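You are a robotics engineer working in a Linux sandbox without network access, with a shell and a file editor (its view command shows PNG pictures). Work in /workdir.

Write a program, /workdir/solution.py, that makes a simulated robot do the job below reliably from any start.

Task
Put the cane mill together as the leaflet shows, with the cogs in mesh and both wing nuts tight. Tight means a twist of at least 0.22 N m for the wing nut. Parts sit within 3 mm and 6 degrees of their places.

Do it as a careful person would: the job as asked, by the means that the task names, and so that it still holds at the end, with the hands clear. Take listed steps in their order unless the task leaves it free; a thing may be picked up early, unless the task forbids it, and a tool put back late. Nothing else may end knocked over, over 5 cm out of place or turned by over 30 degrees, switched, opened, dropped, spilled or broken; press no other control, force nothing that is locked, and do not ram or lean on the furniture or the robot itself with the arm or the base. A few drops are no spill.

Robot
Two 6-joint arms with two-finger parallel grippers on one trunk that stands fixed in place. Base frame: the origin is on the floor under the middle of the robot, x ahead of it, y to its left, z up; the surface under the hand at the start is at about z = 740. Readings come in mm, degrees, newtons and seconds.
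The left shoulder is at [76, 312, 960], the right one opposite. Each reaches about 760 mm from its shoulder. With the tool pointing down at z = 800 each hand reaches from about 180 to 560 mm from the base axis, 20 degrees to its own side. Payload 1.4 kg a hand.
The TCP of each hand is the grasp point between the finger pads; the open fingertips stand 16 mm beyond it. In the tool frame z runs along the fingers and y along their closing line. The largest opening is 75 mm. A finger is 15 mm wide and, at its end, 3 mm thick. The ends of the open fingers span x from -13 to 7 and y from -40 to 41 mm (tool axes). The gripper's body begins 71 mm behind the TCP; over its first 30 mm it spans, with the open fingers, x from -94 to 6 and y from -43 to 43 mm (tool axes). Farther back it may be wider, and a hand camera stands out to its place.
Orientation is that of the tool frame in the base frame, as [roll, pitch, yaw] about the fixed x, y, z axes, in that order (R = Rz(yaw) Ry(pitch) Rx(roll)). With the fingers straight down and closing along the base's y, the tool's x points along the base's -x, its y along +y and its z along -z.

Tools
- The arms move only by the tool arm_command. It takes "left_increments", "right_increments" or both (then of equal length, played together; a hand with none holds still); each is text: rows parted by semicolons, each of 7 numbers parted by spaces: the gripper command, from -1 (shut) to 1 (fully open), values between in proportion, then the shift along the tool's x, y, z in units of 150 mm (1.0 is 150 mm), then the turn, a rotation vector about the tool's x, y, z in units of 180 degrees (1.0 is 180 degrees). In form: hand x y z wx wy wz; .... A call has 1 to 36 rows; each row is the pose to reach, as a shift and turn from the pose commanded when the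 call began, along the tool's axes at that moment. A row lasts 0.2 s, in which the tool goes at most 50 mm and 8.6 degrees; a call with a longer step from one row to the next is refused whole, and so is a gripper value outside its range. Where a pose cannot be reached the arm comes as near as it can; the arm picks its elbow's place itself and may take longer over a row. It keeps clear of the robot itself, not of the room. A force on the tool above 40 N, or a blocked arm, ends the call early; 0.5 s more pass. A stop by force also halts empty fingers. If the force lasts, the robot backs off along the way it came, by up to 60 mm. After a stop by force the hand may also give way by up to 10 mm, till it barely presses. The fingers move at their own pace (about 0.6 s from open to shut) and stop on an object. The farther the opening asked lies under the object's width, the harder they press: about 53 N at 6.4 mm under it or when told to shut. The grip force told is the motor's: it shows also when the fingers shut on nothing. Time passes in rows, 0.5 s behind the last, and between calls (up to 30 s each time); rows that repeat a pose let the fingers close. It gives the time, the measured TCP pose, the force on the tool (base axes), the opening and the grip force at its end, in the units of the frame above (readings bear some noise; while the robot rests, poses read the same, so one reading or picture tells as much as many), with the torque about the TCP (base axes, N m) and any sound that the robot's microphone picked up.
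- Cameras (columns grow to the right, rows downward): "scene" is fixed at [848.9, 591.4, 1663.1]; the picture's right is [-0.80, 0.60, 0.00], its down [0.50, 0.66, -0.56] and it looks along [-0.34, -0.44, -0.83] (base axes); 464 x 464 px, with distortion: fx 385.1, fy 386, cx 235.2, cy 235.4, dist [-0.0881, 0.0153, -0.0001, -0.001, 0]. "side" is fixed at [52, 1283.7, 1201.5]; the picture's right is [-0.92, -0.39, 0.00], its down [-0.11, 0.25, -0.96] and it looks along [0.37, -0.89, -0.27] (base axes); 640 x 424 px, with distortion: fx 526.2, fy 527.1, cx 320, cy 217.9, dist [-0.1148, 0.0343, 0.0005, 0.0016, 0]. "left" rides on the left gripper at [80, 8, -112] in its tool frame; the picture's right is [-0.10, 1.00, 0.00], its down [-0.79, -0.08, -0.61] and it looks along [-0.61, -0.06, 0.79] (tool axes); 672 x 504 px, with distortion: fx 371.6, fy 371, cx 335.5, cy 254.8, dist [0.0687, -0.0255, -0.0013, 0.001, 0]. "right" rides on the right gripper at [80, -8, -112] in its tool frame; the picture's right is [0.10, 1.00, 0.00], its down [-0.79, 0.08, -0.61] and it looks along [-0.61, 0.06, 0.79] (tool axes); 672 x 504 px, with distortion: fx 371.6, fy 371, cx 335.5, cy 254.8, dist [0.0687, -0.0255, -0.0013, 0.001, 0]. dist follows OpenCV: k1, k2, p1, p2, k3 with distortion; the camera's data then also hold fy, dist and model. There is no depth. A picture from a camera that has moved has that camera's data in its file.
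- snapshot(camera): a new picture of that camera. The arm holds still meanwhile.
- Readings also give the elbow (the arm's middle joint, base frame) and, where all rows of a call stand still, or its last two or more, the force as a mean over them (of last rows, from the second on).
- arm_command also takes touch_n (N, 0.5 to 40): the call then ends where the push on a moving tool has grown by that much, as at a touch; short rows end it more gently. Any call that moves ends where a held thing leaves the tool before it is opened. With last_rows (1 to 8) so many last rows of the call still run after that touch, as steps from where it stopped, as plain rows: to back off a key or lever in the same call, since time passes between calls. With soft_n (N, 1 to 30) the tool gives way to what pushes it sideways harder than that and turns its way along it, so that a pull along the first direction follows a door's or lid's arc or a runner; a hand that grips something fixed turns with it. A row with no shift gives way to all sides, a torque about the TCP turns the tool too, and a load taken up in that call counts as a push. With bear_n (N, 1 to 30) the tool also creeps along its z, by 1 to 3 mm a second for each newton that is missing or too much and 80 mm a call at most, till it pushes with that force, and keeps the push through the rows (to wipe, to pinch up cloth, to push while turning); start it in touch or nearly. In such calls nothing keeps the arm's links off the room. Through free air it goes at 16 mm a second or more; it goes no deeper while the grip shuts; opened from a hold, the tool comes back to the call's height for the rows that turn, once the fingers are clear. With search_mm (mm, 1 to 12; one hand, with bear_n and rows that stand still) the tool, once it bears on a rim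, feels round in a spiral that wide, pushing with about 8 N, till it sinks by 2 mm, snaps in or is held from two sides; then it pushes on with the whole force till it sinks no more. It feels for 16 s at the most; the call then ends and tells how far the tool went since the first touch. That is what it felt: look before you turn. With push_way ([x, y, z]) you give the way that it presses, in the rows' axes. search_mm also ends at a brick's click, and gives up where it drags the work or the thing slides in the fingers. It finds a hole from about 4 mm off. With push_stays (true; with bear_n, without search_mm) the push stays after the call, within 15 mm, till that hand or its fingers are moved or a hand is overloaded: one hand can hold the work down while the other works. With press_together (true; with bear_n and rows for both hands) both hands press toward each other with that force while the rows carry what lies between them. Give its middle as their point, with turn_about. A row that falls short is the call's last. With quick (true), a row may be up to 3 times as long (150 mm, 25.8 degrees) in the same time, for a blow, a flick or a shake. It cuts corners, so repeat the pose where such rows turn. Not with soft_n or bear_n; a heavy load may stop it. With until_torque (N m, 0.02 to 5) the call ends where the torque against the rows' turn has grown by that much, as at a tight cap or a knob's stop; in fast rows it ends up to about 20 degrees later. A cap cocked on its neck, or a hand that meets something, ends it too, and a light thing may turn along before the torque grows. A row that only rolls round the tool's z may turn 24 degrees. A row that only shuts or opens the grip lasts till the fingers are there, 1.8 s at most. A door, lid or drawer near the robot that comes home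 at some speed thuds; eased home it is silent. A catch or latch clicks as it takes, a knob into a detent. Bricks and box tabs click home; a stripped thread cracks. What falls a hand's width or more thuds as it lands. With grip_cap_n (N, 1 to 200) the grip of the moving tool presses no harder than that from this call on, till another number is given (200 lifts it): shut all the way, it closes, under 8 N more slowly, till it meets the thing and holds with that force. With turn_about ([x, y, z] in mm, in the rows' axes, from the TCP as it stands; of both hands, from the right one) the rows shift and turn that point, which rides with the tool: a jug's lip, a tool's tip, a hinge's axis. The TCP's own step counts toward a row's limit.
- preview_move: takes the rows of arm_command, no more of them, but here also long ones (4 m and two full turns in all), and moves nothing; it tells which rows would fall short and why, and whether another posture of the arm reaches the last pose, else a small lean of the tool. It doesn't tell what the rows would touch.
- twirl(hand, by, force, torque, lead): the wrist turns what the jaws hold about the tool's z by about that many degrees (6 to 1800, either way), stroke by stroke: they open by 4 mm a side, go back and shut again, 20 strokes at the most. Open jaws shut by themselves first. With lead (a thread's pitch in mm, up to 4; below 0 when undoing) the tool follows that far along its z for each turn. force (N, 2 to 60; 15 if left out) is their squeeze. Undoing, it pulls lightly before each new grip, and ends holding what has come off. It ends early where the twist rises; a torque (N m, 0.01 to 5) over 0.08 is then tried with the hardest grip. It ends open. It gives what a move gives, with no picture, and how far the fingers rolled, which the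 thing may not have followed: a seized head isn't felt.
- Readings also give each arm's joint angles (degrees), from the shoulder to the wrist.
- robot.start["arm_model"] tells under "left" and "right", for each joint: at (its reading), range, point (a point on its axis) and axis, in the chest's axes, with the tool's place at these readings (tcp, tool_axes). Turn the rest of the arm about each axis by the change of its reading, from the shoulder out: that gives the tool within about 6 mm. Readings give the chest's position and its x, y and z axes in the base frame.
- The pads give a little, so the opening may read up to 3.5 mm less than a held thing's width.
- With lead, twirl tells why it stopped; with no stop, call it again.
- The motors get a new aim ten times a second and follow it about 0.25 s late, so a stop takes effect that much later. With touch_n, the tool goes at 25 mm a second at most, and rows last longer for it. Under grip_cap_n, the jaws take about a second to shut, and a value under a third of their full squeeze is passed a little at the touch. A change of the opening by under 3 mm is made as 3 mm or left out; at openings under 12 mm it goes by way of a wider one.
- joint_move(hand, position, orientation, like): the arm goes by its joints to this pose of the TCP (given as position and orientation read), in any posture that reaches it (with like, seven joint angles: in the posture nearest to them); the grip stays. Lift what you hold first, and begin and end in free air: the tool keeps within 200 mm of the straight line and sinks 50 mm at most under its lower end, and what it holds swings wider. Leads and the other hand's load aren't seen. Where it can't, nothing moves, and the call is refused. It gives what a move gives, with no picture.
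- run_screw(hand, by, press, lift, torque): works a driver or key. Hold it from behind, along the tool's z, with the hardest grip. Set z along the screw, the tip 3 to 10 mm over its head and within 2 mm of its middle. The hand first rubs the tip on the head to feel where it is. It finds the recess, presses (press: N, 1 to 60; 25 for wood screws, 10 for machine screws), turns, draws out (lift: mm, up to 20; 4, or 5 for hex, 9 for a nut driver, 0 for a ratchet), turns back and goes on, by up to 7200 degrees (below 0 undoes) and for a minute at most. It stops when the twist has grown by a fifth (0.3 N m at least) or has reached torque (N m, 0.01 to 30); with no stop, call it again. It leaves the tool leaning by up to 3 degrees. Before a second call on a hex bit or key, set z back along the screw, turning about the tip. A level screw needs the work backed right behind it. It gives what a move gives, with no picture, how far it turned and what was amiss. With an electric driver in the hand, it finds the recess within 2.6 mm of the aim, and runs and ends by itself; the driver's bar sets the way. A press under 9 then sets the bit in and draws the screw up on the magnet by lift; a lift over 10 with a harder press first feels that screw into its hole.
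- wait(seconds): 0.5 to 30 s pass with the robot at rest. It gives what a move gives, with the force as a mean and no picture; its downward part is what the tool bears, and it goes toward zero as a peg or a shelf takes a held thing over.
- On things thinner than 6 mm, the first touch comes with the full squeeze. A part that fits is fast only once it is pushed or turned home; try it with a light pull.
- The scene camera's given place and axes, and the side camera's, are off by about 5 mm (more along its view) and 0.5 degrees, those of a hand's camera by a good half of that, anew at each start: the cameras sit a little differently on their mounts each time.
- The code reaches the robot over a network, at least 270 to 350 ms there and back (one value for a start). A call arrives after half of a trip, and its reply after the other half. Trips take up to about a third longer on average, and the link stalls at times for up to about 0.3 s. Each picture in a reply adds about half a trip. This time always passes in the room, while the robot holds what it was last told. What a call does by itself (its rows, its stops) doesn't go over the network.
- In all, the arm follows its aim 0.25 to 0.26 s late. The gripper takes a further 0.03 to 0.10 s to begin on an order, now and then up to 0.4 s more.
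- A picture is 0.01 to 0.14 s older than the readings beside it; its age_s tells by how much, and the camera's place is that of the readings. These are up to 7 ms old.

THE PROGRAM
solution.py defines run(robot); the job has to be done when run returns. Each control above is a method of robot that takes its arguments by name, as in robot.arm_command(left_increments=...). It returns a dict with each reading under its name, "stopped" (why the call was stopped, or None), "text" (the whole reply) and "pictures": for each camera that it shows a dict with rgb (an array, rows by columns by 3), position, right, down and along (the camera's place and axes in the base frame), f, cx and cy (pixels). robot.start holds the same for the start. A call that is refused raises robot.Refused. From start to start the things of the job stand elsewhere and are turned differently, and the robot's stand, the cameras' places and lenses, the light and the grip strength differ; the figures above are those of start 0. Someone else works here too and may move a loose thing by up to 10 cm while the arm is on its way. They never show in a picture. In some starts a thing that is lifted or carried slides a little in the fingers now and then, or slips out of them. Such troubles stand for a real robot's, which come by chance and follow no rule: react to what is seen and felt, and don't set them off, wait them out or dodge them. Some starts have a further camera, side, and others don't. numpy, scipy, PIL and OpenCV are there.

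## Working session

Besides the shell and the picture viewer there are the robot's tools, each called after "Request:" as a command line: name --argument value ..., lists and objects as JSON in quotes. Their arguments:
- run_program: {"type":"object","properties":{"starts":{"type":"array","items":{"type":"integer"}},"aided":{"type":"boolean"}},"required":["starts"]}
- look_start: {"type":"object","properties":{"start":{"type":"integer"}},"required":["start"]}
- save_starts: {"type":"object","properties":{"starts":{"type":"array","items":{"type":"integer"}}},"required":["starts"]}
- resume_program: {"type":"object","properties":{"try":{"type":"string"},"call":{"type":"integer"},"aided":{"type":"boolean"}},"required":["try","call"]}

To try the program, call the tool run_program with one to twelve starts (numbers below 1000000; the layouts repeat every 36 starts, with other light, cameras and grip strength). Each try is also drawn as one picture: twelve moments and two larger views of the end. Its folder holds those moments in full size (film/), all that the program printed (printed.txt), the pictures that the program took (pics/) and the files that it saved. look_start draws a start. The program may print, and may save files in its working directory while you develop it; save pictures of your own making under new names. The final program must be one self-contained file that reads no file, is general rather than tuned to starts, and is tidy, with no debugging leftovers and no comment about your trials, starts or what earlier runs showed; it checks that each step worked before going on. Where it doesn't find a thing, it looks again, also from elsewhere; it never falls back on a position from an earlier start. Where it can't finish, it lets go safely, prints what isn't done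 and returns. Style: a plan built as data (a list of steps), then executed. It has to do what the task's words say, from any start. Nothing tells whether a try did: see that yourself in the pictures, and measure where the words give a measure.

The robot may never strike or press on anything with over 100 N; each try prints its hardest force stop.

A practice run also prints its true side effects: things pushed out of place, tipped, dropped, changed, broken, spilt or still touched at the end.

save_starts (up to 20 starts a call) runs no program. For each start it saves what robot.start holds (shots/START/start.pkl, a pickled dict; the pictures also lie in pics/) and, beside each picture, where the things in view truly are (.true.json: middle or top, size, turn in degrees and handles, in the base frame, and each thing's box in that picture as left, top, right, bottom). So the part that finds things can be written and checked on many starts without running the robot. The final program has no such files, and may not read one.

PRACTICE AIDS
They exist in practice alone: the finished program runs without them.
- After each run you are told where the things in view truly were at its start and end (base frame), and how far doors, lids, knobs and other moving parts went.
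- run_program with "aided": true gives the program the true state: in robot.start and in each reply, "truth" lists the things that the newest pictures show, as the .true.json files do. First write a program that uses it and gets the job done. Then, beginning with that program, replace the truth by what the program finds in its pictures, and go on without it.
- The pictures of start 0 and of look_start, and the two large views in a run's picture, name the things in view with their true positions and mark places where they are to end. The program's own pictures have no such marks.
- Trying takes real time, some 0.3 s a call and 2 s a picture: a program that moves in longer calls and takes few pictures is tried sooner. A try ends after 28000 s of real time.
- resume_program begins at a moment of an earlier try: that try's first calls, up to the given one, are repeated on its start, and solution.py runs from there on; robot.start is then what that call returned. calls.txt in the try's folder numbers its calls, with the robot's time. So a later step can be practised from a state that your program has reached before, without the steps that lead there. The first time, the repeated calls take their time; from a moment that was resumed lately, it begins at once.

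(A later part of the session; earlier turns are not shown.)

```bash
cd /workdir; cat src/f_arm.py src/g_find.py
```

```text
# ------------------------------------------------------------------------------------ an arm
# A posture is the six angles that move, counted so that both arms share one chain of links.

LINKS = np.array([[(0, 0, 0), (0, 0, 1)], [(20, 0, 0), (0, 1, 0)], [(0, 0, 264), (0, 1, 0)],
                  [(-60, 0, 245), (0, 1, 0)], [(0, 0, 73.9), (1, 0, 0)], [(0, 0, 0), (0, 0, 1)]])
FLANGE = vec(44, 0, 166.4)
LOWEST, HIGHEST = vec(-100, -80, 32, -83, -83, -113), vec(100, 112, 168, 83, 83, 113)
STIFFNESS = np.radians([80, 80, 80, 10, 10, 10])            # N m per degree
FRICTION = vec(0.3, 1.18, 0.8, 0.64, 0.64, 0.6)             # degrees that a joint trails its command
SHOULDER, WRIST_JOINTS = vec(0, 1, 0, 0, 0, 0), vec(0, 0, 0, 1, 1, 1)
# A dying shake of the wrist, which leaves its joints where they are told to be in spite of friction.
SHAKE = np.outer([1, -0.92, 0.85, -0.77, 0.69, -0.62, 0.54, -0.39, 0], [0, 0, 0, 2.5, 1.85, 1.85])
BACKLASH = 0.11                                             # degrees that the first joint lags behind its reading
PLAY = vec(0.07, 0.05, 0.05, 0.08, 0.1, 0.1)                # degrees that no calibration explains
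# An arm's errors: joint offsets, sag per N m, shift of the shoulder, shift and turn of the hand.
USUAL_ERRORS = vec(*[0] * 6, 0, 0.1, 0.1, 0.3, 0.3, 0, *[0] * 9)
ERROR_SIZES = vec(*[2.0] * 6, 0.01, 0.06, 0.06, 0.2, 0.2, 0.1, 2, 2, 2, 1.2, 1.2, 1.5, 0.2, 0.2, 0.2)


def chain(posture):
    """The joints' places and axes and the tool's pose, counted from the shoulder."""
    place, R, places, axes = np.zeros(3), np.eye(3), [], []
    for angle, (link, axis) in zip(posture, LINKS):
        place = place + R @ link
        places.append(place)
        axes.append(R @ axis)
        R = R @ turn(axis * angle)
    return np.array(places), np.array(axes), Pose(place + R @ FLANGE, R)


def unchain(pose):
    """The posture that puts the tool at this pose; the elbow stays straight if it is too far."""
    wrist = pose.p - pose.R @ FLANGE
    swing = np.degrees(np.arctan2(wrist[1], wrist[0]))
    R = rot_z(-swing) @ pose.R
    lean, dip = np.degrees([np.arcsin(np.clip(-R[1, 2], -1, 1)), np.arctan2(R[0, 2], R[2, 2]) % (2 * np.pi)])
    roll = Pose(R=rot_x(-lean) @ rot_y(-dip) @ R).yaw
    out, _, up = vec(norm(wrist[:2]), 0, wrist[2]) - LINKS[1, 0] - rot_y(dip) @ LINKS[4, 0]
    upper, lower = norm(LINKS[2, 0]), norm(LINKS[3, 0])
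    bend = np.arccos(np.clip((out ** 2 + up ** 2 - upper ** 2 - lower ** 2) / (2 * upper * lower), -1, 1))
    shoulder = np.degrees(np.arctan2(out, up) - np.arctan2(lower * np.sin(bend), upper + lower * np.cos(bend)))
    elbow = np.degrees(bend - np.arctan2(*LINKS[3, 0, ::2]))
    return vec(swing, shoulder, elbow, dip - shoulder - elbow, lean, roll)


def lever_rates(places, axes, point):
    """The point's shift per radian of each joint, which is also its torque per newton."""
    return np.cross(axes, point - places).T


def own_weight(posture):
    """The torques that the arm's weight puts on its joints."""
    places, axes, tool = chain(posture)
    torques = np.zeros(6)
    for point, weight, joints in ((places[2], 10, 2), (places[3], 8, 3), (tool((-40, 0, -115)), 12, 6)):
        levers = point - places[:joints]
        torques[:joints] -= weight * (axes[:joints, 0] * levers[:, 1] - axes[:joints, 1] * levers[:, 0]) / 1000
    return torques


@functools.lru_cache(4000)
def aimed(heading, pitch):
    """The tool's axes with the fingers closing level and leaning by pitch toward the heading."""
    return rot_z(heading) @ rot_y(-pitch) @ np.diag([-1.0, 1, -1])


def eased(count):
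    return 0.5 - 0.5 * np.cos(np.pi * np.arange(1, count + 1) / count)


class Trouble(Exception):
    """Something did not go as planned."""


class Lost(Trouble):
    """A thing is not where it was believed to be."""

    def __init__(self, thing, how):
        super().__init__(f"the {thing.kind} {how}")
        self.thing = thing


class Push(NamedTuple):
    """A force (N, base axes) at a point in the tool's frame, and a twist (N m) about the vertical."""
    force: np.ndarray = np.zeros(3)
    point: np.ndarray = np.zeros(3)
    twist: float = 0.0


class Arm:
    """One arm: where its hand truly is, and commands that make up for its soft, sticky joints."""

    def __init__(self, robot, name):
        self.robot, self.name, self.side = robot, name, 1 if name == "left" else -1
        self.shoulder = np.round(robot.start["chest position"]) + vec(60, 300 * self.side, 0)
        self.errors, self.fix = USUAL_ERRORS.copy(), Pose()
        self.bias, self.band, self.ways = vec(0, -0.2, -0.1, -0.1, 0, 0), FRICTION.copy(), np.zeros(6)
        self.opening, self.strain, self.swing = 75.0, np.zeros(6), 0.0
        self.held, self.grasp, self.span, self.watching = None, None, 0.0, False
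        self.read(robot.start)
        self.sent = self.posture.copy()
        self.first_picture = robot.start["pictures"][name]
        self.mount = chain(self.posture)[2].shifted(self.shoulder).inv() @ View(self.first_picture).pose

    def read(self, reply):
        R = Rotation.from_euler("xyz", reply[self.name + "_orientation"], degrees=True).as_matrix()
        self.posture = unchain(Pose(reply[self.name + "_position"] - self.shoulder, R))
        self.width, self.reply = reply[self.name + "_width"], reply
        self.swing = np.clip(self.swing, self.posture[0] - BACKLASH, self.posture[0] + BACKLASH)

    def check_load(self):
        if self.held and self.width < 0.6 * self.span:
            thing, self.held = self.held, None
            thing.pose = self.tool @ self.grasp
            raise Lost(thing, "has slipped out of the fingers")

    def tool_at(self, posture, errors=None):
        """The hand's true pose when the joints read this posture."""
        offsets, sag, shift, hand = np.split(self.errors if errors is None else errors, [6, 12, 15])
        tool = chain(posture + offsets + sag * own_weight(posture + offsets))[2]
        return tool.shifted(self.shoulder + shift) @ Pose().nudged(hand) @ self.fix

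    def posture_for(self, pose):
        offsets, sag, shift, hand = np.split(self.errors, [6, 12, 15])
        angles = unchain((pose @ (Pose().nudged(hand) @ self.fix).inv()).shifted(-self.shoulder - shift))
        return angles - offsets - sag * own_weight(angles - sag * own_weight(angles))

    @property
    def stand(self):
        """The posture, with the first joint where its backlash has left it."""
        return np.r_[self.swing, self.posture[1:]]

    @property
    def tool(self):
        return self.tool_at(self.stand)

    def room(self, pose):
        """How many degrees the joint nearest to its limit has left at this pose."""
        posture = self.posture_for(pose)
        return min((posture - LOWEST).min(), (HIGHEST - posture).min())

    def give(self, posture, push):
        """How many degrees the joints give under the held thing's weight and a push."""
        places, axes, tool = chain(posture)
        torques = push.force @ lever_rates(places, axes, tool(push.point)) / 1000 + push.twist * axes[:, 2]
        if self.held:
            middle = tool(self.grasp(self.held.model.middle))
            torques += WEIGHTS.get(self.held.kind, 0.0) * lever_rates(places, axes, middle)[2] / 1000
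        return torques / STIFFNESS

    def send(self, commands, opening=None, **options):
        """Plays postures as rows, adding rows where a step is too long. Returns why it stopped."""
        self.opening = self.opening if opening is None else opening
        rows, last = [], self.sent
        for command in commands:
            step = chain(command)[2].minus(chain(last)[2]) / (3 if options.get("quick") else 1)
            rows += list(np.linspace(last, command, 2 + int(max(norm(step[:3]) / 46, norm(step[3:]) / 8)))[1:])
            last = command
        for first in range(0, len(rows), 36):
            origin, lines = chain(self.sent)[2].inv(), []
            for row in rows[first:first + 36]:
                step = origin @ chain(row)[2]
                numbers = self.opening / 37.5 - 1, *step.p / 150, *turn_of(step.R) / 180
                lines.append(" ".join(f"{number:.6f}" for number in numbers))
            reply = self.robot.arm_command(**{self.name + "_increments": ";".join(lines)}, **options)
            self.read(reply)
            self.sent = rows[first:first + 36][-1]
            broken_off = reply["stopped"] or "bear_n" in options or "out of reach" in reply["text"]
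            if broken_off:
                self.get_in_step()
            self.check_load()
            if broken_off:
                return reply["stopped"] or "it fell short"
        return None

    def get_in_step(self):
        """Commands the pose in which the arm stands, after a call that has left its command unknown."""
        self.ways, self.strain = np.zeros(6), self.give(self.posture, Push())
        self.sent = np.clip(self.posture + self.bias + self.strain, LOWEST - 5, HIGHEST)
        pose = chain(self.sent)[2].shifted(self.shoulder)
        with contextlib.suppress(self.robot.Refused):
            self.read(self.robot.joint_move(
                hand=self.name, position=list(pose.p), like=self.reply[self.name + "_joint angles"],
                orientation=list(Rotation.from_matrix(pose.R).as_euler("xyz", degrees=True))))

    def leads(self, posture, ways):
        """How far the commands have to be ahead of joints that move these ways; load adds friction."""
        return self.bias + ways * self.band * (1 + 0.075 * (own_weight(posture)[1] - 8.5) * SHOULDER)

    def follow(self, postures, push=Push(), learn=True, rest=1, **options):
        """Goes through the postures, leading each joint by its friction and by the push."""
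        commands, last, moved = [], self.posture, np.zeros(6)
        lead = np.clip(self.sent - last - self.strain, self.leads(last, -1), self.leads(last, 1))
        fading = self.strain - self.give(last, push)
        for count, posture in enumerate(postures):
            self.strain = self.give(posture, push) + fading * max(0.0, 1 - (count + 1) / min(len(postures), 5))
            going = np.abs(posture - last) > 0.03
            ways = np.where(going, np.sign(posture - last), self.ways)
            lead = np.where(going, self.leads(posture, ways), lead)
            moved = np.where(ways == self.ways, moved, 0) + np.abs(posture - last) * going
            last, self.ways = np.where(going, posture, last), ways
            commands.append(last + lead + self.strain)
            if abs(posture[0] - postures[-1][0]) > 3 * BACKLASH:
                self.swing = posture[0]
        stopped = self.send(commands + commands[-1:] * rest, **options)
        if learn and not stopped:
            self.learn(moved > 1.0)
        return stopped

    def learn(self, moved):
        """Takes note of how far the joints that have just moved trail their commands."""
        surprise = self.sent - self.strain - self.posture - self.leads(self.posture, self.ways)
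        if (np.abs(surprise) > self.band + 1.5).any():
            return self.get_in_step()
        surprise = np.clip(surprise, -0.5, 0.5) * moved
        self.bias = np.clip(self.bias + 0.25 * surprise, -0.7 * FRICTION, 0.5 * FRICTION)
        self.band = np.clip(self.band + 0.2 * surprise * self.ways, 0.65 * FRICTION, 1.4 * FRICTION)

    def travel(self, corners, pace=1.0, **options):
        """Goes by the joints from corner to corner, slowing down at each."""
        postures, last = [], self.posture
        for corner in corners:
            poses = [chain(posture)[2] for posture in np.linspace(last, corner, 5)]
            steps = [b.minus(a) for a, b in zip(poses, poses[1:])]
            length = 4 * max(max(norm(step[:3]) / 42, norm(step[3:]) / 7.5) for step in steps)
            postures += [last + share * (corner - last) for share in eased(2 + int(1.5 * length / pace))]
            last = corner
        return self.follow(postures, **options)

    def line(self, start, goal, speed):
        """The postures of a straight move at about this many mm a second."""
        step = goal.minus(start)
        count = 1 + int(max(norm(step[:3]), 3 * norm(step[3:])) / (0.2 * speed) + 0.7)
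        return [self.posture_for(start.nudged(share * step)) for share in eased(count)]

    def slide(self, goal, speed=60.0, **options):
        return self.follow(self.line(self.tool_at(self.posture), goal, speed), **options)

    def arc(self, start, pivot, angle, pace):
        """The postures in which the hand goes round an upright axis at about so many degrees a second."""
        count = 2 + int(abs(angle) / (0.2 * pace))
        shares = (eased(count) + np.arange(1, count + 1) / count) / 2
        return [self.posture_for(start.turned_about(pivot, rot_z(share * angle))) for share in shares]

    def rates(self, point):
        """Per degree of each joint, the shift of a point in the tool's frame and the turn about the vertical."""
        places, axes, tool = chain(self.posture + self.errors[:6])
        return np.vstack([np.radians(lever_rates(places, axes, tool(point))), axes[:, 2]])

    def aim(self, point, goal, within, spin_within=None):
        """Turns the wrist alone until the shoulder alone would lower the tool's point to where it is in the goal pose.

        With spin_within, it also brings the tool's turn about the vertical to that of the goal.
        """
        extra, joints = np.zeros(6), [1, 3, 4] + [5] * bool(spin_within)
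        for count in range(4):
            rates, turns = self.rates(point), np.zeros(6)
            miss = np.r_[goal(point) - self.tool(point), goal.minus(self.tool)[5]]
            turns[joints] = np.linalg.solve(rates[:len(joints), joints], miss[:len(joints)])
            miss -= rates[:, 1] * miss[2] / rates[2, 1]
            if count == 3 or norm(miss[:2]) < within and abs(miss[3]) < (spin_within or np.inf):
                return norm(miss[:2])
            moving = WRIST_JOINTS * (np.abs(turns) > vec(0, 0, 0, 0.12 * within, 0.17 * within, 0.4 * (spin_within or 1)))
            wanted = self.posture + moving * np.clip(turns, -3, 3)
            self.send(wanted + self.bias + self.strain + moving * (extra + np.sign(turns) * SHAKE))
            extra += 0.5 * moving * np.clip(wanted - self.posture, -0.5, 0.5)
            self.ways = np.zeros(6)

    def sink(self, point, height, speed=12.0, free=False):
        """Takes the tool's point to this height by the shoulder alone; free says that it will touch nothing."""
        drop = height - self.tool(point)[2]
        angle = drop / self.rates(point)[2, 1]
        again, self.ways = (self.ways == np.sign(angle) * SHOULDER).all(), np.sign(angle) * SHOULDER
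        first = self.sent if again else self.posture + self.leads(self.posture, self.ways) + self.strain
        self.send([first + share * angle * SHOULDER for share in np.linspace(0, 1, 2 + int(abs(drop) / (0.2 * speed)))])
        self.learn(SHOULDER * free)

    def press(self, push):
        """Builds up this push where the hand stands."""
        more = self.give(self.posture, push) - self.strain
        self.strain = self.strain + more
        return self.send([self.sent + share * more for share in (0.25, 0.5, 0.75, 1, 1)])

    def slacken(self, opening=None):
        """Takes all force out of the command, so that no joint moves when the fingers let go."""
        self.ways, self.strain = np.zeros(6), self.give(self.posture, Push())
        return self.send([self.posture + self.bias + self.strain] * 3, opening=opening)

    def grip(self, opening, **options):
        return self.send([self.sent] * 3, opening=opening, **options)

    def snapshot(self):
        view = View(self.robot.snapshot(camera=self.name)["pictures"][self.name])
        view.pose = self.tool @ self.mount
        view.screens = [(hand_model(round(self.width)), self.mount.inv(), 1.5)]
        return view

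    def correct(self, view):
        """Takes the hand to be where its fitted view says."""
        self.fix = Pose()
        self.fix = self.tool.inv() @ view.pose @ self.mount.inv()

    def find_mount(self, view):
        """Fits the camera's place on the hand to the outline of the fingers in its picture."""
        hand, pose, screens = Thing("hand", Pose(), finger_outline(self.width)), view.pose, view.screens
        view.pose, view.screens = self.mount, []
        fit([view], [hand], [], {view: loose(3, 3, 4, 0.1, 0.1, 0.1)}, (10, 8, 6, 4, 3, 2, 1.5, 1, 1))
        self.mount, view.pose, view.screens = view.pose, pose, screens

    def balls(self, posture, opening, load=None):
        """Balls that cover the hand, what it holds (points in the tool's frame) and the forearm."""
        places, _, tool = chain(posture + self.errors[:6] + self.errors[6:12] * own_weight(posture))
        hand = hand_balls(2 * round(opening / 2), self.side)
        if load is not None:
            hand = np.vstack([hand, np.c_[load, np.zeros(len(load))]])
        links = np.r_[np.linspace(places[2], places[3], 10), np.linspace(places[3], places[4], 4)]
        centres = np.vstack([self.tool_at(posture)(hand[:, :3]), links + self.shoulder])
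        return centres, np.r_[hand[:, 3], np.full(len(links), 48)]

    def load(self):
        """Points that cover the held thing, in the tool's frame."""
        return self.grasp(self.held.model.skin(7)) if self.held else None

    def limbs(self, posture=None):
        """The hand, wrist and forearm as things that stand in the other arm's way and view."""
        posture = self.posture if posture is None else posture
        tool, (places, axes, _) = self.tool_at(posture), chain(posture + self.errors[:6])
        along = (places[3] - places[2]) / norm(places[3] - places[2])
        forearm = Pose(places[2] + self.shoulder, np.array([np.cross(axes[2], along), axes[2], along]).T)
        return [Thing("arm", tool, hand_model(round(self.width))), Thing("arm", tool, WRIST),
                Thing("arm", forearm, FOREARM)]

    def facing(self, point, distance, pitch, swing):
        """The pose in which the camera has the point in the part of its picture that the fingers leave free."""
        R = aimed(np.degrees(np.arctan2(*(point - self.shoulder)[1::-1])) + swing, pitch)
        return Pose(point - R @ self.mount((0, -0.36 * distance, distance)), R)


# ------------------------------------------------------------------------ finding the things

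LONG = 55.0                     # a body of a greater radius shows its direction by its colour alone
DEPTHS = (0, -5, 5, -11, 11)    # how much farther from a hand's camera a thing may be than it is thought


def ground(scene, points):
    """The height of what a thing would rest on at each of these places."""
    heights = np.full(len(points), TABLE)
    for thing in scene:
        if thing.kind in ("bed", "rack", "beam"):
            top = thing.pose(thing.model.body.corners)[:, 2].max()
            over = thing.model.body.gaps(thing.pose.inv()(points * (1, 1, 0) + (top - 5) * UP)) < 0
            heights[over] = np.maximum(heights[over], top)
    return heights


def colour_peaks(views, kind, stance, scene):
    """Poses in this stance, likeliest first, at which the views show the kind's colour and outline."""
    body = MODELS[kind].body
    middle = stance(body.middle)
    level, spacing = (middle[2], 3.0) if body.radius < 200 else (10.0, 6.0)
    grid = np.stack(np.meshgrid(np.arange(200, 960, spacing), np.arange(-700, 700, spacing), [level], indexing="ij"), -1)
    grid[..., 2] += ground(scene, grid.reshape(-1, 3)).reshape(grid.shape[:3])
    votes, counts = np.zeros((2, grid.size // 3), np.float32)
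    for view in views:
        seen = view.shows(grid.reshape(-1, 3), scene)
        votes[seen] += sample(view.likeness(kind), view.project(grid.reshape(-1, 3)[seen])[0]) - 0.3
        counts += seen
    votes = (votes / (counts + 0.3)).reshape(grid.shape[:2])
    steps = np.arange(-int(body.radius / spacing) - 7, int(body.radius / spacing) + 8) * spacing
    patch = np.stack(np.meshgrid(steps + middle[0], steps + middle[1], [level], indexing="ij"), -1).reshape(-1, 3)
    yaws = np.arange(0, 180, 4 if body.radius > 200 else 8 if body.radius > LONG else 180)
    turned, matches = [stance.turned_about(middle, rot_z(yaw)) for yaw in yaws], []
    for pose in turned:
        gaps = body.gaps(pose.inv()(patch)).reshape(len(steps), -1)
        inside, round_about = gaps < 1, (gaps > 7) & (gaps < 20)
        stencil = inside / inside.sum() - 0.4 * round_about / round_about.sum()
        matches.append(cv2.filter2D(votes, -1, stencil, borderType=cv2.BORDER_CONSTANT))
    best, which = np.max(matches, 0), np.argmax(matches, 0)
    peaks = np.argwhere((best > 0.08) & (best == cv2.dilate(best, np.ones((7, 7), np.uint8))))
    return [turned[which[i, j]].shifted(grid[i, j, 0] - (*middle[:2], level))
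            for i, j in sorted(peaks, key=lambda peak: -best[tuple(peak)])]


def confirmation(view, thing, scene):
    """How well the view confirms the thing by its edges, less what it lacks of its colour."""
    support, count = edge_support([view], thing, scene)
    points = thing.pose(visible_faces(view, thing, scene))
    colour = sample(view.likeness(thing.kind), view.project(points)[0]).sum() / (len(points) + 1) if len(points) else 0.0
    return support * min(1.0, count / 25) + 0.4 * min(0.0, colour - 0.6)


def pin_down(view, thing, scene, shift, swing, depths=(0,)):
    """Fits a resting thing that is within so many mm and degrees; returns how well the view confirms it.

    It may also be farther from the camera, by about one of the depths.
    """
    pixels = shift * view.focal[0] / norm(thing.pose(thing.model.middle) - view.pose.p)
    blurs = [blur for blur in (10, 6, 4, 2) if blur < max(0.4 * pixels, 5)]
    start, middle, count, tries = thing.pose, thing.pose(thing.model.body.middle), int(swing / 16) + 1, []
    for spin in swing * (2 * spread(count) - 1):
        thing.pose = start.turned_about(middle, rot_z(spin))
        tries.append((search([view], thing, scene, loose(shift, shift, 0, 0, 0, swing / count), blurs), thing.pose))
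    best, sight, tries = max(tries, key=lambda found: found[0])[1], middle - view.pose.p, []
    for farther in depths:
        thing.pose = best.shifted(farther * sight / norm(sight))
        fit([view], [thing], scene, {thing: loose(3, 3, 1.5 + 0.2 * max(depths), 0.3, 0.3, 0.3 * swing / count)},
            (3, 2, 2, 1.5, 1, 1))
        tries.append((confirmation(view, thing, scene) - 0.002 * abs(farther), thing.pose))
    support, thing.pose = max(tries, key=lambda found: found[0])
    return support


def detect(views, kind, stance, scene, count):
    """Up to so many things of this kind that rest in this stance and are not in the scene yet."""
    found, body = [], MODELS[kind].body
    period = PERIODS.get(kind, 0) if abs(stance.R[2, 2]) > 0.99 else 360
    spins = (0, 180) if body.radius > LONG and period == 360 else (0,)
    for pose in colour_peaks(views, kind, stance, scene)[:2 * count + 4]:
        others, middle = scene + found, pose(body.middle)
        if any(other.model.gaps(other.pose.inv()([middle]))[0] < 5 for other in others):
            continue
        ranked = sorted(views, key=lambda view: -visibility(view, Thing(kind, pose), others))[:1 + len(spins)]
        tries = [[Thing(kind, pose.turned_about(middle, rot_z(spin))) for _ in ranked] for spin in spins]
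        for things in tries:
            for view, thing in zip(ranked, things):
                thing.support = pin_down(view, thing, others, min(4 + body.radius / 3, 20),
                                         12 if body.radius > LONG else period / 2)
        things = max(tries, key=lambda things: sum(thing.support for thing in things))
        best = max(things, key=lambda thing: thing.support - 0.12 * things.index(thing))
        if best.support > 0.33:
            found.append(best)
        if sum(thing.support > 0.55 for thing in found) == count:
            break
    return sorted(found, key=lambda thing: -thing.support)[:count]


def visibility(view, thing, scene):
    """How well the view shows the thing: all of it matters more than nearness."""
    share = len(visible_faces(view, thing, scene)) / len(thing.model.paint)
    return share ** 3 * view.frames(thing.pose(thing.model.corners)).mean() ** 2 / norm(thing.pose.p - view.pose.p) ** 2
```

```bash
cd /workdir; cat src/h_cell.py src/i_survey.py
```

```text
# ------------------------------------------------------------------------------ the workplace

LANDMARKS = ("post", "guide", "beam")


class Cell:
    """Both arms and all that stands on the table: safe ways to move, and looking at things."""

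    def __init__(self, robot):
        self.robot, self.things, self.missing, self.bed, self.built = robot, [], [], None, {}
        self.dice = np.random.default_rng(0)
        self.arms = {name: Arm(robot, name) for name in ("left", "right")}

    def other(self, arm):
        return self.arms["right" if arm.side > 0 else "left"]

    def nearest(self, point):
        return self.arms["left" if point[1] > 0 else "right"]

    def loose(self, kind):
        """The things of this kind that are not built in yet."""
        return [thing for thing in self.things if thing.kind == kind and not thing.seat]

    def besides(self, *things):
        return [thing for thing in self.things if thing not in things]

    def clearances(self, arm, postures, obstacles=None, opening=None, load=None, tips=True):
        """For each posture, how near the arm and its load come to the obstacles (40 mm at the most).

        Without tips, the ends of the fingers count as 6 mm higher: they may come close to what is under them.
        """
        balls = [arm.balls(posture, arm.width if opening is None else opening, load) for posture in postures]
        centres, radii = np.array([ball[0] for ball in balls]), balls[0][1]
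        if not tips:
            for ball, posture in zip(centres, postures):
                ends = np.linalg.norm(ball - arm.tool_at(posture).p, axis=1) < 55
                ball[ends, 2] = np.maximum(ball[ends, 2], ball[ends, 2].min() + 6)
        gaps = np.minimum(centres[..., 2] - radii - TABLE, 40)
        reach = (radii + 40)[:, None]
        low, high = centres - reach, centres + reach
        lowest, highest = low.min((0, 1)), high.max((0, 1))
        for thing in self.besides(arm.held) + self.other(arm).limbs() if obstacles is None else obstacles:
            corners = thing.pose(thing.model.corners)
            least, most = corners.min(0), corners.max(0)
            if (lowest < most).all() and (highest > least).all():
                near = (low < most).all(2) & (high > least).all(2)
                apart = thing.model.gaps(thing.pose.inv()(centres[near])) - np.broadcast_to(radii, near.shape)[near]
                gaps[near] = np.minimum(gaps[near], apart)
        return gaps.min(1)

    def way_out(self, arm, pose, opening=None):
        """The nearest pose with room all round, from which a straight slide leads to this one."""
        load, things = arm.load(), self.besides(arm.held)
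        shifts = [vec(0, 0, rise) for rise in (0, 15, 30, 50, 75)]
        shifts += [rot_z(turned) @ vec(aside, 0, rise) for turned in range(0, 360, 45)
                   for aside, rise in ((18, 12), (36, 12), (56, 15))]
        found = []
        for shift in sorted(shifts, key=lambda shift: norm(shift * (1.3, 1.3, 1))):
            if arm.room(pose.shifted(shift)) > -2:
                postures = [arm.posture_for(pose.shifted(share * shift)) for share in np.linspace(0, 1, 5)]
                gaps = self.clearances(arm, postures, things, opening, load)
                if gaps.min() > min(gaps[0], 6) - 1:
                    found.append((gaps[-1] - 0.05 * norm(shift), shift))
                    if gaps[-1] > 16:
                        break
        return pose.shifted(max(found, key=lambda way: way[0])[1]) if found else pose

    def route(self, arm, goal, margin, opening):
        """The corners of a short way to the goal posture that keeps this far from everything, or None."""
        load, ends = arm.load(), np.array([arm.posture, goal])
        end_places = np.array([arm.tool_at(end).p for end in ends])
        end_gaps = self.clearances(arm, ends, None, opening, load)

        def free(postures):
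            away = np.linalg.norm([arm.tool_at(posture).p - end_places for posture in postures], axis=2)
            needed = np.minimum((end_gaps - 3 + away * margin / 200).min(1), margin)
            return self.clearances(arm, postures, None, opening, load) >= needed

        @functools.lru_cache(None)
        def clear(i, j):
            count = 3 + int(np.abs((corners[j] - corners[i]) * (9, 9, 7, 4, 3, 2)).sum() / 16)
            postures = np.linspace(corners[i], corners[j], count)
            return all(free(some).all() for some in (postures[count // 2::count], postures[::3], postures[1::3], postures[2::3]))

        shifts = [(0, 0, 30), (0, 0, 70), (0, 0, 130), (-70, 0, 20), (-70, 0, 90), (0, -50 * arm.side, 60), (0, 50 * arm.side, 60)]
        corners = [*ends, *[arm.posture_for(arm.tool_at(end).shifted(shift)) for end in ends for shift in shifts]]
        corners += [ends[0] + share * (goal - ends[0]) + (0, -back, bend, level * (back - bend), 0, 0)
                    for share, level in ((0, 1), (0.3, 0.6), (0.5, 0.6), (0.7, 0.6), (1, 1))
                    for back, bend in ((8, 0), (18, 4), (30, 14), (45, 22))]
        corners += [corner + self.dice.normal(0, (10, 8, 12, 20, 15, 25)) for corner in corners * (margin < 20) * 2]
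        corners = np.clip(corners, np.minimum(LOWEST, ends.min(0)), np.maximum(HIGHEST, ends.max(0)))
        if clear(0, 1):
            return corners[1:2]
        efforts = np.abs((corners[:, None] - corners) * (1.4, 1.6, 1.2, 1, 1, 1)).max(2) + 6
        efforts[:, ~free(corners)] = np.inf
        for _ in range(600):
            before, way = dijkstra(efforts, indices=0, return_predecessors=True)[1], [1]
            if before[1] < 0:
                break
            while way[0]:
                way.insert(0, before[way[0]])
            blocked = next((leg for leg in zip(way, way[1:]) if not clear(*leg)), None)
            if blocked is None:
                return corners[way[1:]]
            efforts[blocked] = np.inf
        return None

    def withdraw(self, arm):
        """Slides the hand out to where it has room."""
        for _ in range(3):
            out = self.way_out(arm, arm.tool)
            if norm(out.p - arm.tool.p) < 1:
                break
            arm.slide(out, 50, learn=False)

    def make_way(self, arm, poses):
        """Sends the other arm off if it is where this one has to go."""
        postures, other = [arm.posture_for(pose) for pose in poses], self.other(arm)
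        free = self.clearances(arm, postures, [], load=arm.load())
        if (self.clearances(arm, postures, other.limbs(), load=arm.load()) < np.minimum(free, 30)).any():
            self.park(other)

    def move(self, arm, pose, margins=(24, 14), **options):
        """Takes the hand to the pose round all that is in the way; tells whether there was a way."""
        self.withdraw(arm)
        arm.fix, arm.watching = Pose(), False
        for margin in margins:
            corners = self.route(arm, arm.posture_for(pose), margin, max(arm.width, options.get("opening", 0)))
            if corners is not None:
                stopped = arm.travel(corners, pace=0.8 if arm.held else 1.0, **options)
                if stopped:
                    raise Trouble(f"the {arm.name} arm was stopped: {stopped}")
                return True
        return False

    def go(self, arm, pose, **options):
        """The same, with the other arm sent off if need be."""
        self.make_way(arm, [pose])
        if not self.move(arm, pose, (24,), **options):
            self.park(self.other(arm))
            if not self.move(arm, pose, (24, 14, 8), **options):
                raise Trouble(f"there is no clear way for the {arm.name} arm")

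    def park(self, arm):
        """Takes the arm out of the other one's way."""
        if arm.side * arm.tool.p[1] < 330:
            self.move(arm, Pose((370, 400 * arm.side, TABLE + 230), aimed(0, 5)), (24, 14, 8))
        arm.watching = False

    def picture(self, arm):
        """A new view from this hand, in which the other arm is known to hide things."""
        view = arm.snapshot()
        view.screens += [(limb.model, view.pose.inv() @ limb.pose, 3) for limb in self.other(arm).limbs()]
        return view

    def face(self, arm, point, distance, pitch, swing=0.0):
        """A view of the point, as nearly from this distance and side as is safe."""
        self.park(self.other(arm))
        changes = itertools.product((0, 20, -20, 45, -45), (0, 10, -10, 20, 35), (0, 0.15, 0.3, 0.6, -0.2))
        for more_swing, more_pitch, farther in sorted(changes, key=lambda c: norm(np.multiply(c, (1, 1.5, 120)))):
            pose = arm.facing(point, distance * (1 + farther), pitch + more_pitch, swing + more_swing)
            if arm.room(pose) > 2 and self.clearances(arm, [arm.posture_for(pose)])[0] > 25:
                self.go(arm, pose, rest=2)
                return self.look(arm)[0] if self.bed else self.picture(arm)
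        raise Trouble(f"the {arm.name} camera cannot get a view")

    def watch(self, arm, poses, sights):
        """Places the other hand's camera where it shows the sights (things) while this arm goes to the poses."""
        eye = self.other(arm)
        limbs = [limb for pose in [*poses, arm.tool] for limb in arm.limbs(arm.posture_for(pose))]
        scene, view = self.besides(arm.held) + limbs[:3], View(eye.first_picture)
        view.screens = [(hand_model(75), eye.mount.inv(), 1.5)]
        middle = np.mean([thing.pose(thing.model.middle) for thing in sights], 0)

        def worth(pose):
            view.pose = pose @ eye.mount
            seen = [visible_edges(view, thing, scene)[2].sum() + 2 for thing in [self.bed, *sights]]
            return np.exp(np.log(seen).mean()) / norm(view.pose.p - middle) ** 1.5

        def clear(pose):
            return self.clearances(eye, [eye.posture_for(pose)], self.things + limbs, 75)[0] > 35

        places = [eye.facing(middle, distance, pitch, swing) for distance in (230, 270, 320, 380)
                  for pitch in range(5, 60, 10) for swing in (-60, -40, -20, 0, 20, 40, 60)]
        ranked = sorted((pose for pose in places if eye.room(pose) > 3), key=worth, reverse=True)
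        best = next(filter(clear, ranked), None)
        if best is None:
            self.park(eye)
        elif not (eye.watching and clear(eye.tool) and worth(eye.tool) > 0.7 * worth(best)):
            eye.watching = self.move(eye, best, opening=75, rest=2)

    def look(self, arm, unsure=None):
        """Takes pictures at the mill and corrects by them the poses of the hands and of the held thing.

        Also corrects those of the unsure things, each within its spread.
        """
        arms, held, unsure = [arm] + [self.other(arm)] * self.other(arm).watching, arm.held, dict(unsure or {})
        views = [self.picture(one) for one in arms]
        marks = [self.bed] + [thing for thing in self.things if thing.seat and thing.kind in LANDMARKS]
        cameras = {view: loose(3, 3, 3, 0.5, 0.5, 0.5) for view in views}
        if held:
            held.pose = arm.tool @ arm.grasp
            cameras[held] = loose(0, 0, 0, 0, 0, 0)
        fit(views, marks, self.things, cameras, (8, 6, 4, 3, 2, 1.5), held)
        if held:
            find_slide(views, held, self.things, arm.tool.R)
            unsure[held] = loose(1.2, 0.5, 1.2, 0.3, 1.5, 1, axes=arm.tool.R)
        marks += [thing for thing in unsure if thing not in marks]
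        fit(views, marks, self.things, cameras | unsure, (4, 3, 3, 2, 2, 1.5, 1, 1, 1), held)
        for one, view in zip(arms, views):
            one.correct(view)
        if held:
            arm.grasp = arm.tool.inv() @ held.pose
        return views


def find_slide(views, thing, scene, tool_axes):
    """Moves a held thing to where the views show it, if it has slid or swung in the fingers."""
    start, found = thing.pose, []
    for drop, reach in ((0, 2), (4, 8), (18, 10)):
        thing.pose = start.shifted(-drop * UP)
        scope = np.c_[np.r_[reach * UP, 0, 0, 0], np.r_[np.cross(tool_axes[:, 1], UP) * (1 + reach / 4), 0, 0, 0],
                      np.r_[0, 0, 0, tool_axes[:, 1] * (1 + reach / 2)]]
        score = search(views, thing, scene, scope, (6, 4, 2) if drop else (4, 2))
        found.append((score - 0.06 * (drop > 0), thing.pose if drop else start))
    thing.pose = max(found, key=lambda pair: pair[0])[1]


# -------------------------------------------------------------------------- the first survey

def rough_bed(views):
    """The bed's pose, from the green that the views show at the height of its top."""
    spacing = 3.0
    xs, ys = np.arange(200, 900, spacing), np.arange(-450, 450, spacing)
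    grid = np.stack([*np.meshgrid(xs, ys, indexing="ij"), np.full((len(xs), len(ys)), TABLE + BED_HEIGHT)], -1)
    votes = np.zeros(grid.shape[:2], np.float32)
    for view in views:
        seen = view.shows(grid.reshape(-1, 3)).reshape(votes.shape)
        votes += seen * (sample(view.likeness("bed"), view.project(grid)[0]) - 0.4)
    patch = np.stack(np.meshgrid(*[np.arange(-60, 61) * spacing] * 2, [-1.0], indexing="ij"), -1).reshape(-1, 3)
    found = []
    for yaw in np.arange(-140, -39, 2.0):
        gaps = MODELS["bed"].gaps(patch @ rot_z(yaw)).reshape(121, 121)
        stencil = (1.0 * (gaps < 0) - 0.5 * ((gaps > 6) & (gaps < 24))).astype(np.float32)
        match = cv2.filter2D(votes, -1, stencil / (gaps < 0).sum(), borderType=cv2.BORDER_CONSTANT)
        found.append((match.max(), *grid[np.unravel_index(match.argmax(), match.shape)], yaw))
    score, *place = max(found)
    return upright(*place), score


def sight_bed(view):
    """The bed's pose in the camera's frame and how exactly the view tells it, or None."""
    rough = rough_bed([view])[0]
    for along in (0, -25, -50, -75, 25, 50):
        bed = Thing("bed", rough @ upright(along, 0, 0))
        scope = np.c_[loose(14, 14, 0, 5, 5, 4), np.r_[0.06 * (bed.pose.p - view.pose.p), 0, 0, 0]]
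        search([view], bed, [], scope, (10, 10, 6, 6, 4, 4))
        fit([view], [bed], [], {bed: loose(6, 6, 6, 3, 3, 2)}, (5, 4, 4, 3, 3, 2))
        told = fit([view], [bed], [], {bed: loose(6, 6, 6, 3, 3, 2)}, (3, 2, 1.5, 1, 1, 1))[bed]
        support, count = edge_support([view], bed, [])
        if support > 0.7 and count > 100:
            return view.pose.inv() @ bed.pose, told
    return None


def calibrate(arms, sightings, bed):
    """Finds both arms' errors and the bed's pose from sightings (arm, posture, seen pose, told)."""
    size = len(USUAL_ERRORS)

    def unpack(amounts):
        errors = {arm: USUAL_ERRORS + ERROR_SIZES * amounts[k * size:][:size] for k, arm in enumerate(arms)}
        return errors, bed.nudged(loose(30, 30, 0, 0, 0, 5) @ amounts[-3:])

    weights = []
    for arm, posture, _, told in sightings:
        places, axes, _ = chain(posture)
        play = np.vstack([np.radians(lever_rates(places + arm.shoulder, axes, bed.p)), axes.T]) * PLAY
        doubt = 4 * np.linalg.inv(told + 1e-3 * np.eye(6)) + play @ play.T + np.diag([0.1] * 3 + [0.002] * 3)
        weights.append(np.linalg.inv(np.linalg.cholesky(doubt)))

    def misses(amounts):
        errors, pose = unpack(amounts)
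        found = [weight @ (arm.tool_at(posture, errors[arm]) @ arm.mount @ seen).minus(pose)
                 for (arm, posture, seen, _), weight in zip(sightings, weights)]
        return np.concatenate([miss / (1 + (miss / 3) ** 2) ** 0.25 for miss in found] + [amounts])

    best = least_squares(misses, np.zeros(len(arms) * size + 3), ftol=1e-4)
    errors, pose = unpack(best.x)
    for arm in arms:
        arm.errors = errors[arm]
    return pose


def get_bearings(cell):
    """Finds the bed and, by looking at it from several sides, the errors of both arms."""
    unknown = Model(box((280, 900), (-650, 650), (0, 155)), box((680, 950), (-350, 450), (0, 290)))
    cell.things = [Thing("unknown", Pose((0, 0, TABLE)), unknown)]
    for arm in cell.arms.values():
        arm.find_mount(View(arm.first_picture))
        if arm.tool.p[2] < TABLE + 200:
            arm.travel([arm.posture + (0, -12, 0, 12, 0, 0)])
        cell.park(arm)
    pose, score = rough_bed([View(picture) for picture in cell.robot.start["pictures"].values()])
    if score < 0.3:
        pose = upright(500, 0, TABLE + BED_HEIGHT, -90)
    sightings, views = [], []
    for arm in cell.arms.values():
        count = 0
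        for distance, pitch, swing, aside in ((360, 5, 15, 0), (260, 25, -20, 0), (270, 12, 50, 0), (380, 10, 0, 90),
                                              (380, 10, 0, -90), (300, 20, 20, 0), (300, 0, -10, 0)):
            view = cell.face(arm, pose((aside, -30, 0)), distance, pitch, swing * arm.side)
            views.append((arm, view, arm.stand))
            sighting = sight_bed(view)
            if sighting:
                sightings.append((arm, arm.stand, *sighting))
                pose = calibrate(list(cell.arms.values()), sightings, pose)
                count += 1
            if count == 3:
                break
        else:
            raise Trouble("the bed is not to be seen")
        for ahead, aside, pitch in ((700, 330, 22), (600, 370, 12), (500, 300, 4), (400, 380, -5), (340, 300, -10)):
            views.append((arm, cell.face(arm, vec(ahead, aside * arm.side, TABLE), 360, pitch), arm.stand))
        cell.park(arm)
    for arm, view, posture in views:
        view.pose = arm.tool_at(posture) @ arm.mount
    cell.bed = Thing("bed", pose)
    cell.things = [cell.bed]
    return [view for _, view, _ in views]


# What lies on the table, in the order in which it is looked for: kind, number, height of its foot.
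STOCK = (("side roller", 3, 6), ("post", 2, 0), ("beam", 1, 0), ("guide", 1, 0), ("crank", 1, 0), ("grip", 1, 0),
         ("strainer", 1, 0), ("bush", 6, 0), ("wing nut", 2, 0))


def sort_rollers(cell, views):
    """Tells the drive roller by the longer end of its shaft, and finds the rack under the rollers."""
    rollers, end = cell.loose("side roller"), Model(Round(5.5, 118, 145, weights=(0, 1, 0)))

    def length(roller):
        supports = []
        for view in sorted(views, key=lambda view: -visibility(view, Thing("end", roller.pose, end), cell.things))[:3]:
            thing = Thing("side roller", roller.pose)
            pin_down(view, thing, [other for other in cell.things if other is not roller], 6, 15)
            thing = Thing("end", thing.pose, end)
            fit([view], [thing], [], {thing: loose(1, 1, 0, 0, 0, 0)}, (2, 1.5, 1))
            supports.append(edge_support([view], thing, [])[0])
        return np.mean(supports)

    drive = max(rollers, key=length)
    drive.kind, drive.model = "drive roller", MODELS["drive roller"]
    places = np.array([roller.pose.p[:2] for roller in rollers])
    along = np.linalg.svd(places - places.mean(0))[2][0]
    cell.things.append(Thing("rack", upright(*places.mean(0), TABLE, np.degrees(np.arctan2(*along[::-1])))))


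def survey(cell):
    """Finds the bed and all the parts, looking from more places while any is missing."""
    views = get_bearings(cell)
    cell.things += [Thing("leaflet", pose) for pose in colour_peaks(views, "leaflet", Pose(), cell.things)[:1]]
    for kind, count, foot in STOCK:
        cell.things += detect(views, kind, upright(0, 0, foot), cell.things, count)
        cell.missing += [Thing(kind, None) for _ in range(count - len(cell.loose(kind)))]
    find_missing(cell)
    sort_rollers(cell, views)


# ------------------------------------------------------------- looking for what has gone astray

def examine(cell, thing):
    """Looks at a thing from near and from two sides and finds how it lies; tells whether it is there at all."""
    middle, others = thing.pose(thing.model.middle), cell.besides(thing)
    views = [cell.face(cell.nearest(middle), middle, 170 + thing.model.radius, pitch, swing + cell.dice.uniform(-15, 15))
             for pitch, swing in ((5, -30), (25, 30))]
    starts, found = [thing.pose], []
    for stance in STANCES[thing.kind]:
        for spin in range(0, PERIODS.get(thing.kind, 30) if abs(stance.R[2, 2]) > 0.99 else 360, 30):
            pose = upright(0, 0, ground(others, middle[None])[0], spin) @ stance
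            starts.append(pose.shifted((middle - pose(thing.model.middle)) * (1, 1, 0)))
    second = views[1].pose
    for start, askew in itertools.product(starts, (0, 1)):
        thing.pose, views[1].pose = start, second
        search(views, thing, others, loose(12, 12, 4 + 8 * askew, 12 * askew, 12 * askew, 15), (10, 6, 4, 2))
        fit(views, [thing], others, {thing: loose(3, 3, 3, *[0.3 + 6 * askew] * 2, 6), views[1]: loose(2, 2, 2, 0, 0, 0)},
            (6, 4, 3, 2, 1.5, 1, 1))
        found.append((np.mean([confirmation(view, thing, others) for view in views]) - 0.06 * askew, thing.pose))
    support, thing.pose = max(found, key=lambda pair: pair[0])
    note("examined", thing.kind, support, thing.pose.p, thing.pose.tilt, *[(round(s, 2), round(p.tilt)) for s, p in sorted(found, key=lambda f: -f[0])[1:6]])
    return support > 0.36


def candidates(cell, lost):
    """Things that may be the lost one: at its last place, round about that, and then all over the table."""
    near, views, refuted = (lost.pose or cell.bed.pose).p[:2], [], []
    if lost.pose:
        yield Thing(lost.kind, lost.pose)
    spots = sorted(itertools.product((380, 640), (-430, -150, 150, 430)), key=lambda spot: norm(spot - near))
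    for spot in [near, near, *spots]:
        point = vec(*spot, TABLE)
        views.append(cell.face(cell.nearest(point), point, 330, 10, cell.dice.uniform(-40, 40)))
        found = [thing for stance in STANCES[lost.kind]
                 for thing in detect(views[-2:], lost.kind, stance, cell.things + refuted, 1)]
        note("sought", point, *[(thing.support, *thing.pose.p, thing.pose.tilt) for thing in found])
        for thing in sorted(found, key=lambda thing: -thing.support):
            if all(norm(thing.pose.p - other.pose.p) > 20 for other in refuted):
                refuted.append(Thing(thing.kind, thing.pose))
                yield thing


def find_missing(cell):
    """Finds each part that has gone astray or has not been seen yet."""
    while cell.missing:
        for thing in candidates(cell, cell.missing[0]):
            cell.things.append(thing)
            with contextlib.suppress(Trouble):
                if examine(cell, thing):
                    break
            cell.things.remove(thing)
        else:
            raise Trouble(f"the {cell.missing[0].kind} is nowhere to be seen")
        del cell.missing[0]
```

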